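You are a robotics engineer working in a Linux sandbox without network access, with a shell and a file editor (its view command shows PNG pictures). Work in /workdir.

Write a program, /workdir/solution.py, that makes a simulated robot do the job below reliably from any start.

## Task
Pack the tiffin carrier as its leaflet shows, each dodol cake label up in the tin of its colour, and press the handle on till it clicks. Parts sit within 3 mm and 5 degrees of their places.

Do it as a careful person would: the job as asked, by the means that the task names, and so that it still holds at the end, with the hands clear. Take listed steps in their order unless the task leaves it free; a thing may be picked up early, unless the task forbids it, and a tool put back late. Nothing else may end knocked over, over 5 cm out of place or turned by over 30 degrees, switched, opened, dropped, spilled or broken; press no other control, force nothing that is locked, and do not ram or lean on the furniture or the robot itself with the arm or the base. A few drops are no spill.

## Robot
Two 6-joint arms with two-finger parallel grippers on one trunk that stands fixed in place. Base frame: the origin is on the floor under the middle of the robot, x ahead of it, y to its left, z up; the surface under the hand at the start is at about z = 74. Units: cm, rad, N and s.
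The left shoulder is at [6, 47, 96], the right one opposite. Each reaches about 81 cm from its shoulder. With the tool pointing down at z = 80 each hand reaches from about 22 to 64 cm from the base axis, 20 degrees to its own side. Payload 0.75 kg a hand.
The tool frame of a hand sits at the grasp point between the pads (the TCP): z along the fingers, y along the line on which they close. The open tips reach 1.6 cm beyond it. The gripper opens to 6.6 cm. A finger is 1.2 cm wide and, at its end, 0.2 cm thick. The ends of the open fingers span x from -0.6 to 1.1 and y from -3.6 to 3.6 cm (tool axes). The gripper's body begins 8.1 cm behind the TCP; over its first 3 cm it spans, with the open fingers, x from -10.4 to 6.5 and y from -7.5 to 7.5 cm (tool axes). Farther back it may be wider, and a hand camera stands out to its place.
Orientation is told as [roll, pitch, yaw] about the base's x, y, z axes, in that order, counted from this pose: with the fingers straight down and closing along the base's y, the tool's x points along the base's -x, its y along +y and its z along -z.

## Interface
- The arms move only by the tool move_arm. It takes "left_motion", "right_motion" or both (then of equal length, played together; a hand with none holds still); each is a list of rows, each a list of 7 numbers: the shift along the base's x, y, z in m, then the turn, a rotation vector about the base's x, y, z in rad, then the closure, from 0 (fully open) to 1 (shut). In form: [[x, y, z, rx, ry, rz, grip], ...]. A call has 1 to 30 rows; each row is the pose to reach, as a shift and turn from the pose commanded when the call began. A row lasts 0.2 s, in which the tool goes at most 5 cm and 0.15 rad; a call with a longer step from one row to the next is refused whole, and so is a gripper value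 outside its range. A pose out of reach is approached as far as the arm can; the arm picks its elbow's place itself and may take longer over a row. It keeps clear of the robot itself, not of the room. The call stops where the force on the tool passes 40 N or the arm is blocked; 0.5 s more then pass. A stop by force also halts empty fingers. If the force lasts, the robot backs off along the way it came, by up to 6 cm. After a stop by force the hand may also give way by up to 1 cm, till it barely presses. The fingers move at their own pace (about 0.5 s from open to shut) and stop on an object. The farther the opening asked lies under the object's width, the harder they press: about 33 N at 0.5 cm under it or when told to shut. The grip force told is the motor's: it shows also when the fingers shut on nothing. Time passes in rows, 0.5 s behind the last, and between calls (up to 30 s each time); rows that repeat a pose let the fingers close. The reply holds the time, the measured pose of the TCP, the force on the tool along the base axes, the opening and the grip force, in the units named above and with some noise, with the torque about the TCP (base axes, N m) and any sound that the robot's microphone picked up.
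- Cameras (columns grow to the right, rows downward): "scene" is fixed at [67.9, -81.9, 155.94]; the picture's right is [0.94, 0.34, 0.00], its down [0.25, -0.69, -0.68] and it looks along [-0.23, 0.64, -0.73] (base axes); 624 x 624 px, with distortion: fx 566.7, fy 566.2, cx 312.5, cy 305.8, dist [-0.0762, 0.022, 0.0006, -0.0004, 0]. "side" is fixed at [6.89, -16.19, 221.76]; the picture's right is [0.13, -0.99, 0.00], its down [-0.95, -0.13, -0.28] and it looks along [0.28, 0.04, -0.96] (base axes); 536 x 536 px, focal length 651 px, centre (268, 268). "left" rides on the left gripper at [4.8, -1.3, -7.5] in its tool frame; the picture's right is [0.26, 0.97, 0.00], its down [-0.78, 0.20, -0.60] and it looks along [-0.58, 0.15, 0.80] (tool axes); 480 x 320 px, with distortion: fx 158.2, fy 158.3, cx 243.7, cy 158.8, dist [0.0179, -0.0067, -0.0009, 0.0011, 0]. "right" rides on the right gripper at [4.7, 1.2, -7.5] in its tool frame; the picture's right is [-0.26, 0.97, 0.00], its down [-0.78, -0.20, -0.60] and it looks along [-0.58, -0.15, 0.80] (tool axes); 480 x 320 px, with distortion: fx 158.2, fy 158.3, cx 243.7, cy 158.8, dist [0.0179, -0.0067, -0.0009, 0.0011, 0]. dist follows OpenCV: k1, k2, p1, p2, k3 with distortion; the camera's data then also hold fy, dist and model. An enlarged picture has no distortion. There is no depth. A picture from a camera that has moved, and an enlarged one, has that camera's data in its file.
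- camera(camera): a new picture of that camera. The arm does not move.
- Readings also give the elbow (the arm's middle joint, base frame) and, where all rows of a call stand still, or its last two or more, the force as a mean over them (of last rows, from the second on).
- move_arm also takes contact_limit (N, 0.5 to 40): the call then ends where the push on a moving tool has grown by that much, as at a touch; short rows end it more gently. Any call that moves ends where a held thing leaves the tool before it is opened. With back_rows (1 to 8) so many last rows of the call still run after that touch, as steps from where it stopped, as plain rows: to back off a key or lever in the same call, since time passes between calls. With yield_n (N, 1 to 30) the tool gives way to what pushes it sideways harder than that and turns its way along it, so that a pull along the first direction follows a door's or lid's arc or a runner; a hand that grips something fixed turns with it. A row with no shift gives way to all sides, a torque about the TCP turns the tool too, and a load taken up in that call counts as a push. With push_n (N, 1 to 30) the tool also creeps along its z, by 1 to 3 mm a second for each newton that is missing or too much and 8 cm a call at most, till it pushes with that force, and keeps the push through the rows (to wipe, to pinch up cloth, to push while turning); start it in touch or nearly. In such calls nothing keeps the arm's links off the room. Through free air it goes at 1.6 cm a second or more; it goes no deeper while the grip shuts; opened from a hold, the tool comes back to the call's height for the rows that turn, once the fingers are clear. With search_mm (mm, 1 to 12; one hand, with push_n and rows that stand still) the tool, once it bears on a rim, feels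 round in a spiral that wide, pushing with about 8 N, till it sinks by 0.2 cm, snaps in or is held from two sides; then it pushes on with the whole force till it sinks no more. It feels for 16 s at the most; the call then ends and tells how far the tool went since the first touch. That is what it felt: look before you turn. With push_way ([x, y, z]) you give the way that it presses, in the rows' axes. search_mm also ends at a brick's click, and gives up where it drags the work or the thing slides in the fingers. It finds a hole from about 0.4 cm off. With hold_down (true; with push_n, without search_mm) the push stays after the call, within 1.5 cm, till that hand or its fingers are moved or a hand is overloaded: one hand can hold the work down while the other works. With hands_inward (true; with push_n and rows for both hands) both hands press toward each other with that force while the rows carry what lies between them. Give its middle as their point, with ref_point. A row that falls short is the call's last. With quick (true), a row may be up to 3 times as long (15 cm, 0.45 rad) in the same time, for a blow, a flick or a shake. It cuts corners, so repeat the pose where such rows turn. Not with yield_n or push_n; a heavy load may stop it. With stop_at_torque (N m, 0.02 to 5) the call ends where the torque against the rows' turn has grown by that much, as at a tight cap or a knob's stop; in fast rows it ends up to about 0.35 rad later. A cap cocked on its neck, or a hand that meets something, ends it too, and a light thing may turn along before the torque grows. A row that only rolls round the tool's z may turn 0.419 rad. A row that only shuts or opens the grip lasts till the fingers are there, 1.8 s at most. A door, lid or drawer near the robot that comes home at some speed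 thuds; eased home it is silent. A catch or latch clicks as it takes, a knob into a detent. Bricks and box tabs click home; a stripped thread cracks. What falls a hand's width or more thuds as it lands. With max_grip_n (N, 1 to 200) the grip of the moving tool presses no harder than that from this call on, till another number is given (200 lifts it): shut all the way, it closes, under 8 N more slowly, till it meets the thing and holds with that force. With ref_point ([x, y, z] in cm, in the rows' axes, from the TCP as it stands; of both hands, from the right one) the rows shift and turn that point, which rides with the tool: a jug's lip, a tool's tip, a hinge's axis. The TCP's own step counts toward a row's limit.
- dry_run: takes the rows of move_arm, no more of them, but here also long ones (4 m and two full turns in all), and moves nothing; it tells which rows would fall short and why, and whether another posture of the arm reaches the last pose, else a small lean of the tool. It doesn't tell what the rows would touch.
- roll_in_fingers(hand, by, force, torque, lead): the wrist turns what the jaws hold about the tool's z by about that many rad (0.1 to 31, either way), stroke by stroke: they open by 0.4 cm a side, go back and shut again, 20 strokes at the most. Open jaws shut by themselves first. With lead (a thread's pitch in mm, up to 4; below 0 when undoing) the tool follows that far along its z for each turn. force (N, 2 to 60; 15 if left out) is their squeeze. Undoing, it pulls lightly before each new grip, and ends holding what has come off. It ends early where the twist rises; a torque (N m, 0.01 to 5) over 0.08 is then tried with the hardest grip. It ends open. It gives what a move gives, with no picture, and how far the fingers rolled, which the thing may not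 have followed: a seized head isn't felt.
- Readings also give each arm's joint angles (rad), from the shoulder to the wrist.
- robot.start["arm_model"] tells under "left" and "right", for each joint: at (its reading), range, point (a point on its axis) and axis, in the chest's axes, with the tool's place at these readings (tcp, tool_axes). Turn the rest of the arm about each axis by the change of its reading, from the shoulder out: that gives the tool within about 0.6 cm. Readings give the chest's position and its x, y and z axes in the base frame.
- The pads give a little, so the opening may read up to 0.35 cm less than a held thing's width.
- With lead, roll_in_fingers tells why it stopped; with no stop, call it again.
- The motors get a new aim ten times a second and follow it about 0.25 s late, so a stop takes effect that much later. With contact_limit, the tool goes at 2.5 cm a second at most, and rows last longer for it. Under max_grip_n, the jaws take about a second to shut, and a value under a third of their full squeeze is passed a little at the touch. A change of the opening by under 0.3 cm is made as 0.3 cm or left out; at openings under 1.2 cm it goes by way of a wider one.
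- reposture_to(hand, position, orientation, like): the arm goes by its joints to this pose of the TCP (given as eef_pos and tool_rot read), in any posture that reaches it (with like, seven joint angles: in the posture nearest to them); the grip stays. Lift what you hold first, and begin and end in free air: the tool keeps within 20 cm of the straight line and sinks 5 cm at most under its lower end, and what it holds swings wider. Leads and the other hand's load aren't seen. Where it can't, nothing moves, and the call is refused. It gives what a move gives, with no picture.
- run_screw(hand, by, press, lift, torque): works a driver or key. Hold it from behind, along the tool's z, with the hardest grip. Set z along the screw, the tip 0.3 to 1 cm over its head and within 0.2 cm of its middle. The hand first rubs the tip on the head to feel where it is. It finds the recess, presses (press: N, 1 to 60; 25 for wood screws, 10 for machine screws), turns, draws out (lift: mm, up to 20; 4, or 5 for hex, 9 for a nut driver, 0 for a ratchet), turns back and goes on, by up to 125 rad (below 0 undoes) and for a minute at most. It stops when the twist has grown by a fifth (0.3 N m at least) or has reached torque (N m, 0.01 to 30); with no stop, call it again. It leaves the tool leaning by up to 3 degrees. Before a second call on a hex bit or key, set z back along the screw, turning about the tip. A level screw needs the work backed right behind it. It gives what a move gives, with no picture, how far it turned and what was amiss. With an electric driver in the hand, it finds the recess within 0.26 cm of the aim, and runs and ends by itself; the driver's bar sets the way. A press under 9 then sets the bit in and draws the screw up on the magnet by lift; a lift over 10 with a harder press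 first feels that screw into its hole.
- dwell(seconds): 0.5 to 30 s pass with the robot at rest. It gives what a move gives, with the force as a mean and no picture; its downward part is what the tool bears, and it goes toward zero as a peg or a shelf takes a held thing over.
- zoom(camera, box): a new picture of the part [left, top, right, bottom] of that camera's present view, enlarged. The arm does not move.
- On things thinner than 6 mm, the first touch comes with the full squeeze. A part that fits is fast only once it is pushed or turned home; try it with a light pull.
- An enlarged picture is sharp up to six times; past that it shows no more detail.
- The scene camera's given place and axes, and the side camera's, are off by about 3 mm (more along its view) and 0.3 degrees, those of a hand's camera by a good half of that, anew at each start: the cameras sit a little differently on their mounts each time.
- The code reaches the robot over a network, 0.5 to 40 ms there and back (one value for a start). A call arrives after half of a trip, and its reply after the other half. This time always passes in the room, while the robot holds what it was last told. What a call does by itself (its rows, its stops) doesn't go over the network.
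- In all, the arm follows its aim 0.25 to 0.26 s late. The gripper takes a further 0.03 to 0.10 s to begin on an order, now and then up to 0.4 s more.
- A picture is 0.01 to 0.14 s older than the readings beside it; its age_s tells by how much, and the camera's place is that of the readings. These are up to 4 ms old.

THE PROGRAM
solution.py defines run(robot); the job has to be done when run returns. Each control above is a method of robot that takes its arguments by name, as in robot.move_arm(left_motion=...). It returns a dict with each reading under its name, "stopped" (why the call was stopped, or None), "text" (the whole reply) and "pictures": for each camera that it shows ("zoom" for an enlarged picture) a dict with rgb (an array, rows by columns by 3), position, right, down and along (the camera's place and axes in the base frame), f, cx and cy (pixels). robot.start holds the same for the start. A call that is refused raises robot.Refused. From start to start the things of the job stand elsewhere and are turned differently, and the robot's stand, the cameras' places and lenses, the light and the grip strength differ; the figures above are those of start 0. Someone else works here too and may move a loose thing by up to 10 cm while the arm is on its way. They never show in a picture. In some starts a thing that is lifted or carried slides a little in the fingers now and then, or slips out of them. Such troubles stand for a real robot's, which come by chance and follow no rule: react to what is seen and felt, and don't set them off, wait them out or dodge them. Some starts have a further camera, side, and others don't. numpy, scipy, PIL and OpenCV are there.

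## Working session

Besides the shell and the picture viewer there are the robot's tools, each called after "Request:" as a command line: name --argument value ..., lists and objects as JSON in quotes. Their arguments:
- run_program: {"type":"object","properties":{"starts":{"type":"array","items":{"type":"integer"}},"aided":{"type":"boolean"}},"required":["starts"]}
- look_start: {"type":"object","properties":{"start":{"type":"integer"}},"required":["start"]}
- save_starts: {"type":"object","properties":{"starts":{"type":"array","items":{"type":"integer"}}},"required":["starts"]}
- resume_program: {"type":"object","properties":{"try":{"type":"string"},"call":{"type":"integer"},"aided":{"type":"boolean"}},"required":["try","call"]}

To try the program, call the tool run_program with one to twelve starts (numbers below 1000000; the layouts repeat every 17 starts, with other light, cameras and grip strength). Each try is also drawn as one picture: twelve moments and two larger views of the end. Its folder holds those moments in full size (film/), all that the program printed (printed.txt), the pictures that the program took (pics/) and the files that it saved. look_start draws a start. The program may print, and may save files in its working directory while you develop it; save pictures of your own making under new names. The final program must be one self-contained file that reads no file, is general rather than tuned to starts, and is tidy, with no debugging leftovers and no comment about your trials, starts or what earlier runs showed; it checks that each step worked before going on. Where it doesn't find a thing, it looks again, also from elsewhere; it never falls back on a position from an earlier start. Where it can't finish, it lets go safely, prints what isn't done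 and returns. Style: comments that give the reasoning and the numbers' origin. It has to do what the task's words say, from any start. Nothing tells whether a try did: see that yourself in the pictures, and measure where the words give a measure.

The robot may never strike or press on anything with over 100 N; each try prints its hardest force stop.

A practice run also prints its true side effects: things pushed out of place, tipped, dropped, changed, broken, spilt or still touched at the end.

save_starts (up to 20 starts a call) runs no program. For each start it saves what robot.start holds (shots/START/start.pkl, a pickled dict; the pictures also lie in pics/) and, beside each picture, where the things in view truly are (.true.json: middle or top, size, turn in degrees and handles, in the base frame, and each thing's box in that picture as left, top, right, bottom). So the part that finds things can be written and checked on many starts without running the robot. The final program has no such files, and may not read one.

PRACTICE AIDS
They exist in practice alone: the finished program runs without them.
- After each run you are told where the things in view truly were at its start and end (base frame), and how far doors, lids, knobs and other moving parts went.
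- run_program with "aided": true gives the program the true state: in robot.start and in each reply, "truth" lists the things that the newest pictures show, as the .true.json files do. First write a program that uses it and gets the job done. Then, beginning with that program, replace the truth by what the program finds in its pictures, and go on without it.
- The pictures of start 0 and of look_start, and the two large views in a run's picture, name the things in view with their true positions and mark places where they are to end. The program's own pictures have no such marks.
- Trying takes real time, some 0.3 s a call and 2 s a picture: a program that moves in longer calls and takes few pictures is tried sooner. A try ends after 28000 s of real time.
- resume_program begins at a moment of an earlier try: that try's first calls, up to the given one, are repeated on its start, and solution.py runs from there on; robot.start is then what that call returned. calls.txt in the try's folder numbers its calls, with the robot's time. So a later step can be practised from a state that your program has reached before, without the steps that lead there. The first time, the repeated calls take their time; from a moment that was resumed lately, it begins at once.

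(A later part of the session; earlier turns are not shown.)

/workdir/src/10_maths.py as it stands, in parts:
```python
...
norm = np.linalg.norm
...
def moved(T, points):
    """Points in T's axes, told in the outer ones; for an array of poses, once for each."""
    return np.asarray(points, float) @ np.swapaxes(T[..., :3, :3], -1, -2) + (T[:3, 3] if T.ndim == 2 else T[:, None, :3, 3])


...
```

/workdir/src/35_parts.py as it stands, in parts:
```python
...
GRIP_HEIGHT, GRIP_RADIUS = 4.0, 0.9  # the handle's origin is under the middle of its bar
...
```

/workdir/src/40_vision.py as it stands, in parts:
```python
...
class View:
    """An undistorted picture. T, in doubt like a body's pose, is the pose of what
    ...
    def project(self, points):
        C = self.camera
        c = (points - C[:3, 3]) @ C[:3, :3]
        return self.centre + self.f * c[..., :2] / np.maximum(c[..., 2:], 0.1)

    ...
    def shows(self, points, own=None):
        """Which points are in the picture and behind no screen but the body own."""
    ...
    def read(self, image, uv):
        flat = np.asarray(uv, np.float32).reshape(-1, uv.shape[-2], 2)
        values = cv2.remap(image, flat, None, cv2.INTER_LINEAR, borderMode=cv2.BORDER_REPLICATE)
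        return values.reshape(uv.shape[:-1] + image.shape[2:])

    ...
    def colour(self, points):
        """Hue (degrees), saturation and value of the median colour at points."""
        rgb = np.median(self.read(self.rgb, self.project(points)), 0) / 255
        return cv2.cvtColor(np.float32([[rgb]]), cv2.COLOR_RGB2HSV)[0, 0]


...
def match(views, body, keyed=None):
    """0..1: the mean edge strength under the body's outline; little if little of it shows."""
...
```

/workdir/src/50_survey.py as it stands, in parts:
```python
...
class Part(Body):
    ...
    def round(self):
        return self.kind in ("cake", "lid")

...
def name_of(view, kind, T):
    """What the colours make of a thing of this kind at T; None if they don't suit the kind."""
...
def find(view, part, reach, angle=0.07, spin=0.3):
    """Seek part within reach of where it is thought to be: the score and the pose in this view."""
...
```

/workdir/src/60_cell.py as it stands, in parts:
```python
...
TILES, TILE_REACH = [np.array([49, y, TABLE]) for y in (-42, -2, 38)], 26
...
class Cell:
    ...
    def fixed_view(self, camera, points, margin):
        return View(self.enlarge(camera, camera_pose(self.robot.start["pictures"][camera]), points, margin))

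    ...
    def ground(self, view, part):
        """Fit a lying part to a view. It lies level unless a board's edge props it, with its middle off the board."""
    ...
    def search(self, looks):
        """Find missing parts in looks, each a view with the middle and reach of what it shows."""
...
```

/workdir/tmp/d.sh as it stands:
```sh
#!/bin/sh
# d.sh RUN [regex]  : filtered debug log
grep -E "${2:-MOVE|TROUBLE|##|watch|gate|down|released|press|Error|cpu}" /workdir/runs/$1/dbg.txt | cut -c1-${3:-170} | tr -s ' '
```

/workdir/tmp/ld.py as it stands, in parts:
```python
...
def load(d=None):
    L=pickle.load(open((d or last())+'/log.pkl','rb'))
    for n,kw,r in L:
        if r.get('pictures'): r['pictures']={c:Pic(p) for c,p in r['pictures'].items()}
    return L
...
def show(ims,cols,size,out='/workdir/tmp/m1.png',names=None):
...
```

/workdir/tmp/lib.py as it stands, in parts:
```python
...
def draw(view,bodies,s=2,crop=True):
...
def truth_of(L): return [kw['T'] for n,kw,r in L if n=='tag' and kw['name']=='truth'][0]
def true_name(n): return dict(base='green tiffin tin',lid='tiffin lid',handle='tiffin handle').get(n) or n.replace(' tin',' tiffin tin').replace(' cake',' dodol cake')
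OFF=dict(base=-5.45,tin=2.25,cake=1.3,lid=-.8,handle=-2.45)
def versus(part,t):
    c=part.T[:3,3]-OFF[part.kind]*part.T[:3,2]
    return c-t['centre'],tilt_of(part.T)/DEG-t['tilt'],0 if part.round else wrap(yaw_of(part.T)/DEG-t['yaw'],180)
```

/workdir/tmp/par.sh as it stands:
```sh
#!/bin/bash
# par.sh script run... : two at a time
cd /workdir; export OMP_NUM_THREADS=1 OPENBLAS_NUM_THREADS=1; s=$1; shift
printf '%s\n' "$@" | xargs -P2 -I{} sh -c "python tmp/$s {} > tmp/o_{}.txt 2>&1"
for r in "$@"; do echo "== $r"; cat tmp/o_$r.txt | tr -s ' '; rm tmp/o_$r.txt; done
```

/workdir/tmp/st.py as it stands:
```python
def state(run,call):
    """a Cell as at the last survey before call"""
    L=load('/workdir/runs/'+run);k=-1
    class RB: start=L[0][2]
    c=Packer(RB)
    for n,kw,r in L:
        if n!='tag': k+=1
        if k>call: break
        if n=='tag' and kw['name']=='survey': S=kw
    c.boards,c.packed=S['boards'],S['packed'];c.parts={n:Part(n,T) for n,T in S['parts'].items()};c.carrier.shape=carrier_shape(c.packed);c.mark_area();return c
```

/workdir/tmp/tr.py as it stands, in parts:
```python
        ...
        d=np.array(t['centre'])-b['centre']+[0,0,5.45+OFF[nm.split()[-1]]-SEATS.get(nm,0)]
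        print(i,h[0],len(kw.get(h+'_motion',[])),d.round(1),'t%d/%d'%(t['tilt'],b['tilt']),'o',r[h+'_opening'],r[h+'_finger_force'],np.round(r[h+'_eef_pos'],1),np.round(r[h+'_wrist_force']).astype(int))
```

```bash
cd /workdir && cat > tmp/hs.py <<'E'
# hs.py RUN [every] : replays the surveys of a try, from scratch and tracking
exec(open('/workdir/tmp/lib.py').read());import time
L=load('/workdir/runs/'+sys.argv[1]);Zs=[];k=-1;S=0;t0=time.time();E={}
class RB:
    start=L[0][2];q=[]
    def zoom(s,**kw): return dict(pictures=dict(zoom=s.q.pop(0)))
for n,kw,r in L:
    if n!='tag': k+=1
    if n=='zoom' and kw['camera']=='scene' : Zs.append((k,kw['box'],r['pictures']['zoom']))
    if n=='tag' and kw['name']=='survey':
        S+=1
        if S==1: boxes=[z[1] for z in Zs[:3]]
        if len(sys.argv)>2 and S%int(sys.argv[2])!=1: continue
        c=Cell(RB());c.packed=kw['packed'];RB.q=[[z[2] for z in Zs if z[1]==b][-1] for b in boxes]
        c.search([(c.fixed_view('scene',m[None],TILE_REACH+1),m,TILE_REACH) for m in TILES]) if c.boards.extend(kw['boards']) is None else 0
        bad=[]
        for m,p in c.parts.items():
            e,t,y=versus(p,kw['truth'][true_name(m)]);E.setdefault(p.kind,[]).append([norm(e),abs(t),abs(y)])
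            if norm(e)>1.6 or abs(t)>9 or abs(y)>10: bad.append('%s %s t%.0f y%.0f'%(m,e.round(1),t,y))
        if bad or c.missing: print(k,c.missing,bad)
print({m:np.median(v,0).round(1).tolist() for m,v in E.items()},S,'%ds'%(time.time()-t0))
E
timeout 560 tmp/par.sh hs.py 012_start0 012_start11 012_start16
cat > tmp/a7.py <<'E'
exec(open('/workdir/tmp/lib.py').read());exec(open('/workdir/tmp/st.py').read())
L=[e for e in load('/workdir/runs/012_start16') if e[0]!='tag'];c=state('012_start16',6);d=state('012_start16',32)
ims=[]
for k,cc in((3,c),(29,c),(30,d),(31,d)):
    v=View(L[k][2]['pictures']['zoom']);p=cc.parts['handle']
    if v.shows(p.T[None,:3,3])[0]:
        print(k,match([v],p),v.colour(moved(p.T,np.outer(np.linspace(-3,3,13),X)+GRIP_HEIGHT*Z)));s,p2=find(v,p,1.5);q=Part('handle',p2);print(s,name_of(v,'handle',p2),cc.ground(v,q),q.level);ims.append(draw(v,[q],4))
show(ims,3,(400,300))
E
python tmp/a7.py
```

```text
== 012_start0
56 [] ['base [ 0. -0.5 0. ] t0 y-14']
116 [] ['base [ 0. -0.5 0. ] t0 y-18']
141 [] ['base [ 0. -0.5 0. ] t0 y-20']
207 [] ['base [-0. -0.4 0. ] t0 y-15']
256 [] ['base [-0. -0.4 0. ] t0 y-15']
276 [] ['base [-0. -0.4 0. ] t0 y-15']
304 [] ['base [-0. -0.4 0. ] t0 y-15']
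354 [] ['base [-0. -0.4 0. ] t0 y-12']
379 [] ['base [ 0. -0.4 0. ] t0 y-13']
391 [] ['base [ 0. -0.4 0. ] t0 y-13']
492 [] ['base [-0. -0.4 0. ] t0 y-19', 'handle [ -5.7 -10.9 1.6] t-14 y-89']
541 ['handle'] ['base [-0. -0.4 0. ] t0 y-18']
594 [] ['base [ 0. -0.4 0. ] t0 y-38', 'handle [ -5.9 -11. 1.2] t-14 y-89']
{'lid': [0.4, 0.1, 0.0], 'tin': [0.6, 0.4, 0.2], 'cake': [0.4, 0.0, 0.0], 'base': [0.4, 0.0, 15.1], 'handle': [0.4, 0.0, 0.5]} 16 63s
== 012_start11
5 [] ['handle [ 0.2 -0.2 0.2] t-10 y-2']
55 [] ['handle [ 0.3 -0.3 0.2] t-10 y-2']
111 [] ['handle [ 0.2 -0.3 0.2] t-10 y-2']
136 [] ['handle [ 0.2 -0.2 0.2] t-10 y-2']
200 [] ['handle [ 0.3 -0.3 0.2] t-10 y-1']
253 [] ['handle [ 0.3 -0.3 0.2] t-10 y-1']
278 [] ['handle [ 0.3 -0.3 0.2] t-10 y-2']
334 [] ['handle [ 0.3 -0.3 0.2] t-10 y-1']
412 [] ['handle [ 0.3 -0.3 0.2] t-10 y-0']
468 [] ['handle [ 0.3 -0.3 0.2] t-10 y-1']
511 [] ['handle [ 0.3 -0.3 0.1] t-10 y-1']
540 [] ['handle [ 0.3 -0.3 0.1] t-10 y-0']
562 [] ['handle [ 0.3 -0.3 0.1] t-10 y-1']
{'lid': [0.6, 0.1, 0.0], 'tin': [0.5, 0.0, 0.5], 'cake': [0.5, 0.0, 0.0], 'base': [0.4, 0.0, 0.2], 'handle': [0.4, 9.6, 1.3]} 16 58s
== 012_start16
5 [] ['red tin [-0.7 0.6 0.1] t-0 y-75', 'handle [-6.1 46.1 0. ] t3 y44']
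31 [] ['red tin [-0.7 0.5 0.1] t-0 y-74', 'handle [-6.1 46. 0. ] t3 y44']
58 [] ['red tin [-0.7 0.6 0.1] t-0 y-73', 'handle [-6.1 46. 0. ] t3 y44']
86 [] ['red tin [-0.7 0.6 0.1] t-0 y-53', 'handle [-6.1 46.1 0. ] t3 y44']
113 [] ['red tin [-0.7 0.6 0.1] t-0 y-71', 'handle [-6. 46.2 0. ] t3 y44']
{'lid': [0.7, 0.0, 0.0], 'tin': [0.7, 0.3, 2.3], 'cake': [0.8, 0.0, 0.0], 'handle': [46.5, 3.0, 43.7], 'base': [0.7, 0.0, 0.5]} 5 22s
3 0.4054612323572933 [31.16  0.52  0.9 ]
0.42812731375762264 handle 0.42972070725545014 False
29 0.4041148057379567 [30.42  0.51  0.9 ]
0.42661552010617904 handle 0.42992507834485116 False
30 0.40503450478916003 [31.44  0.51  0.9 ]
0.41892164427577444 handle 0.4186507307311313 False
31 0.4024790313557033 [30.77  0.52  0.89]
0.40869029484179875 handle 0.40577891883863 False
```

View /workdir/tmp/m1.png

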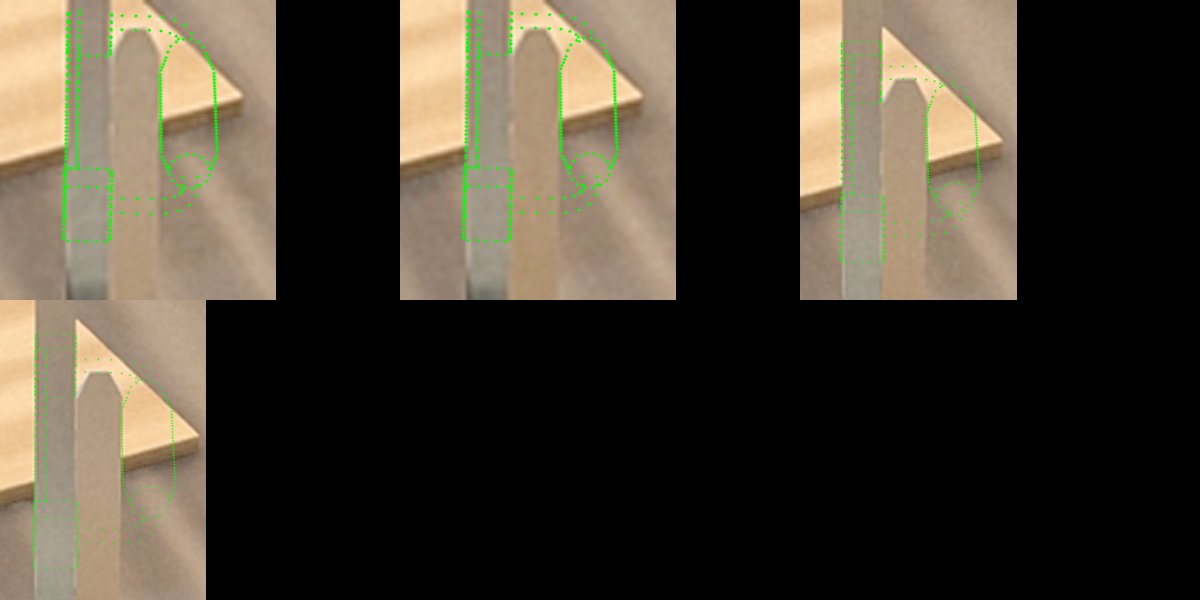

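```bash
cd /workdir && cat > tmp/mv.py <<'E'
# mv.py RUN : things that moved while no hand was near
exec(open('/workdir/tmp/lib.py').read())
L=[e for e in load('/workdir/runs/'+sys.argv[1]) if e[0]!='tag'];T={};H=[];at={}
for i,(n,kw,r) in enumerate(L):
    H.append([r[h+'_eef_pos'] for h in('left','right')] if 'left_eef_pos' in r else H[-1])
    for t in r.get('truth',[]):
        o=T.get(t['name'])
        if o and norm(np.subtract(o['centre'],t['centre']))>.7:
            d=norm(np.array(H[at[t['name']]:]).reshape(-1,3)-o['centre'],axis=1).min()
            if d>7.5+5*(t['name']=='green tiffin tin'): print(at[t['name']],i,t['name'],o['centre'],'->',t['centre'],'tilt',t['tilt'],'nearest hand %.0f'%d,end='; ')
        T[t['name']]=t;at[t['name']]=i
print()
E
tmp/par.sh mv.py 009_start2 012_start0 012_start11; tmp/d.sh 012_start0 . | grep -A8 -E "^(355|380) MOVE" | cut -c1-140; python - <<'E'
exec(open('/workdir/tmp/lib.py').read())
for run,k in (('012_start11',266),('012_start0',291),('012_start0',643)):
    L=[e for e in load('/workdir/runs/'+run) if e[0]!='tag'];h='left' if 'left_motion' in L[k][1] else 'right'
    p=[e for e in L[:k] if e[0]=='move_arm'][-1][2];r=L[k][2];print(k,len(L[k][1][h+'_motion']),p[h+'_eef_pos'],p[h+'_joint angles'],r[h+'_eef_pos'],r[h+'_joint angles'])
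E
```

```text
== 009_start2
27 28 tiffin lid [52.1, -52.1, 76.0] -> [50.3, -58.1, 75.4] tilt 0 nearest hand 12; 
== 012_start0

== 012_start11

355 MOVE red cake right final=False lean=2 level=False [ 29.8 -36.7 77.1] -> [33.5 -6. 76.6] vs[0.0 -0.3 0.1 t12/12 y0]
355 travel right n=32 least=5.3 ends=5.3 top=105 to [ 30.4 -36.7 85.9]
359 sight red cake 0.80 d=(-0.14 -0.01 -0.11|1.0 1.7 0.0)
359 err=(-0.03 -0.37 0.02|2.9 0.2 -0.9) vs[0.0 -0.4 0.0 t12/12 y0]
361 sight red cake 0.75 d=(-0.03 0.13 0.09|1.2 -0.2 -0.0)
361 err=(-0.01 -0.41 -0.02|2.1 0.2 -1.1) vs[0.0 -0.3 0.1 t12/12 y0]
364 at grasp d=(0.05 -0.03 -0.01|-0.2 0.1 0.0)
365 opening 5.53 force 4.1
367 hold red cake 0.68 d=(-0.03 0.33 0.03|0.5 0.3 -0.0) vs[-0.0 -0.6 -0.0 t12/13 y0]
--
380 MOVE red cake right final=True lean=0 level=True [33.5 -5.9 76.6] -> [ 48. -30.8 85.8] vs[0.0 -0.4 0.0 t0/0 y0]
380 travel right n=27 least=5.8 ends=5.8 top=104 to [33.5 -5.9 85.8]
384 sight red cake 0.80 d=(-0.01 0.03 0.00|-0.0 -0.5 -0.0)
384 err=(0.02 -0.36 0.18|3.4 1.7 -3.2) vs[0.0 -0.4 0.0 t0/0 y0]
386 sight red cake 0.08 d=(0.12 -3.26 1.53|0.2 -0.1 -0.0)
386 TROUBLE the right hand's camera does not show the red cake where it was
387 travel right n=27 least=5.8 ends=5.8 top=104 to [ 11. -20. 104.]
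391 survey: boards=2 missing=[] 
392 MOVE red cake right final=True lean=0 level=True [ 40.4 -11.2 76.6] -> [ 48. -30.8 85.8] vs[0.0 -0.5 0.0 t0/0 y0]
266 14 [23.63, 27.55, 82.25] [0.859, 0.051, 0.0, 2.416, -0.051, 0.672, 2.651] [19.67, 12.79, 81.07] [1.201, 0.349, 0.0, 2.002, -0.028, 0.808, 2.63]
291 26 [41.67, 1.39, 92.07] [0.873, 0.831, 0.0, 0.738, 0.098, 1.487, -0.735] [29.4, -6.65, 89.67] [1.164, 0.792, 0.0, 0.894, -0.014, 1.295, -3.056]
643 30 [50.78, -36.9, 97.27] [-0.129, 0.922, 0.0, 1.026, 1.234, 2.154, -0.506] [50.48, -35.8, 103.27] [-0.084, 0.82, 0.0, 0.878, 1.157, 2.192, 0.175]
```

```bash
cd /workdir && tmp/d.sh 012_start11 . | grep -A14 -E "^254 MOVE" | cut -c1-150 | grep -E "MOVE|travel|hold|put"; tmp/d.sh 012_start0 . | grep -A14 -E "^277 MOVE" | cut -c1-150| grep -E "MOVE|travel|hold|put|sight"; tmp/d.sh 012_start0 . | grep -E "^(26[0-9]|27[0-6]) " | cut -c1-130 | tail -7
```

```text
254 MOVE red tin left final=False lean=0 level=True [28.6 27.9 79.3] -> [29. -1.5 78.5] vs[0.3 -0.7 0.0 t0/0 y1]
254 travel left n=27 least=5.8 ends=5.8 top=104 to [23.8 26.8 87.7]
265 hold red tin 0.72 d=(0.02 -0.11 -0.00|-0.1 -0.4 0.8) vs[0.2 -0.4 -0.0 t0/1 y-1]
265 travel left n=12 least=3.7 ends=3.7 top=82 to [24.2 -0.7 81.4]
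267 hold red tin 0.75 d=(-0.00 0.12 -0.02|-0.0 -0.3 -0.5) vs[0.2 -0.5 0.0 t0/1 y-0]
271 put d=(0.07 -0.19 0.36|-0.5 -0.1 -0.1)
273 travel left n=24 least=3.9 ends=3.9 top=104 to [ 11. 20. 104.]
277 MOVE red tin left final=False lean=14 level=True [57.7 14.1 79.3] -> [33.5 -6. 78.5] vs[0.2 -0.8 0.0 t0/0 y-0]
277 travel left n=25 least=5.7 ends=5.7 top=105 to [53.1 17. 87.5]
281 sight red tin 0.69 d=(-0.13 0.25 -0.19|-0.5 0.3 -0.7)
283 sight red tin 0.69 d=(-0.07 -0.10 0.03|-0.2 -0.2 -0.2)
289 hold red tin 0.57 d=(-0.21 -0.22 0.16|-1.0 0.9 -17.2) vs[0.2 -0.4 -0.0 t1/2 y1]
289 travel left n=54 least=3.7 ends=3.6 top=91 to [29.1 -7.5 81.2]
292 hold red tin 0.49 d=(-0.01 0.08 -0.37|-3.7 -3.3 -17.2) vs[0.3 -0.4 0.5 t4/3 y-16]
295 put d=(-0.02 -0.08 0.04|-0.1 -0.0 0.3)
298 travel left n=33 least=5.8 ends=5.8 top=104 to [ 11. 20. 104.]
263 err=(0.15 -0.16 0.26|-1.9 0.7 3.6) vs[-0.2 -0.7 -0.2 t1/0 y-1]
267 at grasp d=(-0.14 0.07 0.06|-0.1 0.0 0.3)
268 opening 0.35 force 32.9
269 ## stopped in row 6 (left hand): the held thing left the tool; the commanded pose is now the measured one
269 TROUBLE the left arm stopped in row 6 (left hand): the held thing left the tool; the commanded pose is now the measured one
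271 travel left n=24 least=3.6 ends=3.3 top=104 to [ 11. 20. 104.]
276 survey: boards=2 missing=[] 
```

```bash
cd /workdir && cat > tmp/a8.py <<'E'
exec(open('/workdir/tmp/lib.py').read())
ims=[]
for s in (0,5):
  S=pickle.load(open(f'/workdir/shots/{s}/start.pkl','rb'));print(S['arm_model']['left']['point'][:2],S['chest position'],list(S['pictures']))
  for cam in ('scene','side'):
    if cam not in S['pictures']: continue
    v=View(S['pictures'][cam]);im=(255*(v.rgb/255)**.6).astype(np.uint8).copy()
    for (x,z),col in zip(((16,83),(20,83),(16,76)),((255,0,0),(0,255,0),(0,200,255))):
        uv=v.project(np.array([[-20,-60,z],[x,-60,z],[x,60,z],[-20,60,z]],float));cv2.polylines(im,[uv.astype(np.int32)],False,col,1)
    ims.append(im)
show(ims[:2],2,(600,600))
E
python tmp/a8.py
```

```text
[[6.0, 47.0, -4.8], [6.0, 47.0, 0.0]] [-0.0, -0.01, 96.0] ['scene', 'right', 'left', 'side']
[[6.0, 47.0, -4.8], [6.0, 47.0, 0.0]] [0.02, 0.01, 95.98] ['scene', 'right', 'left', 'side']
```

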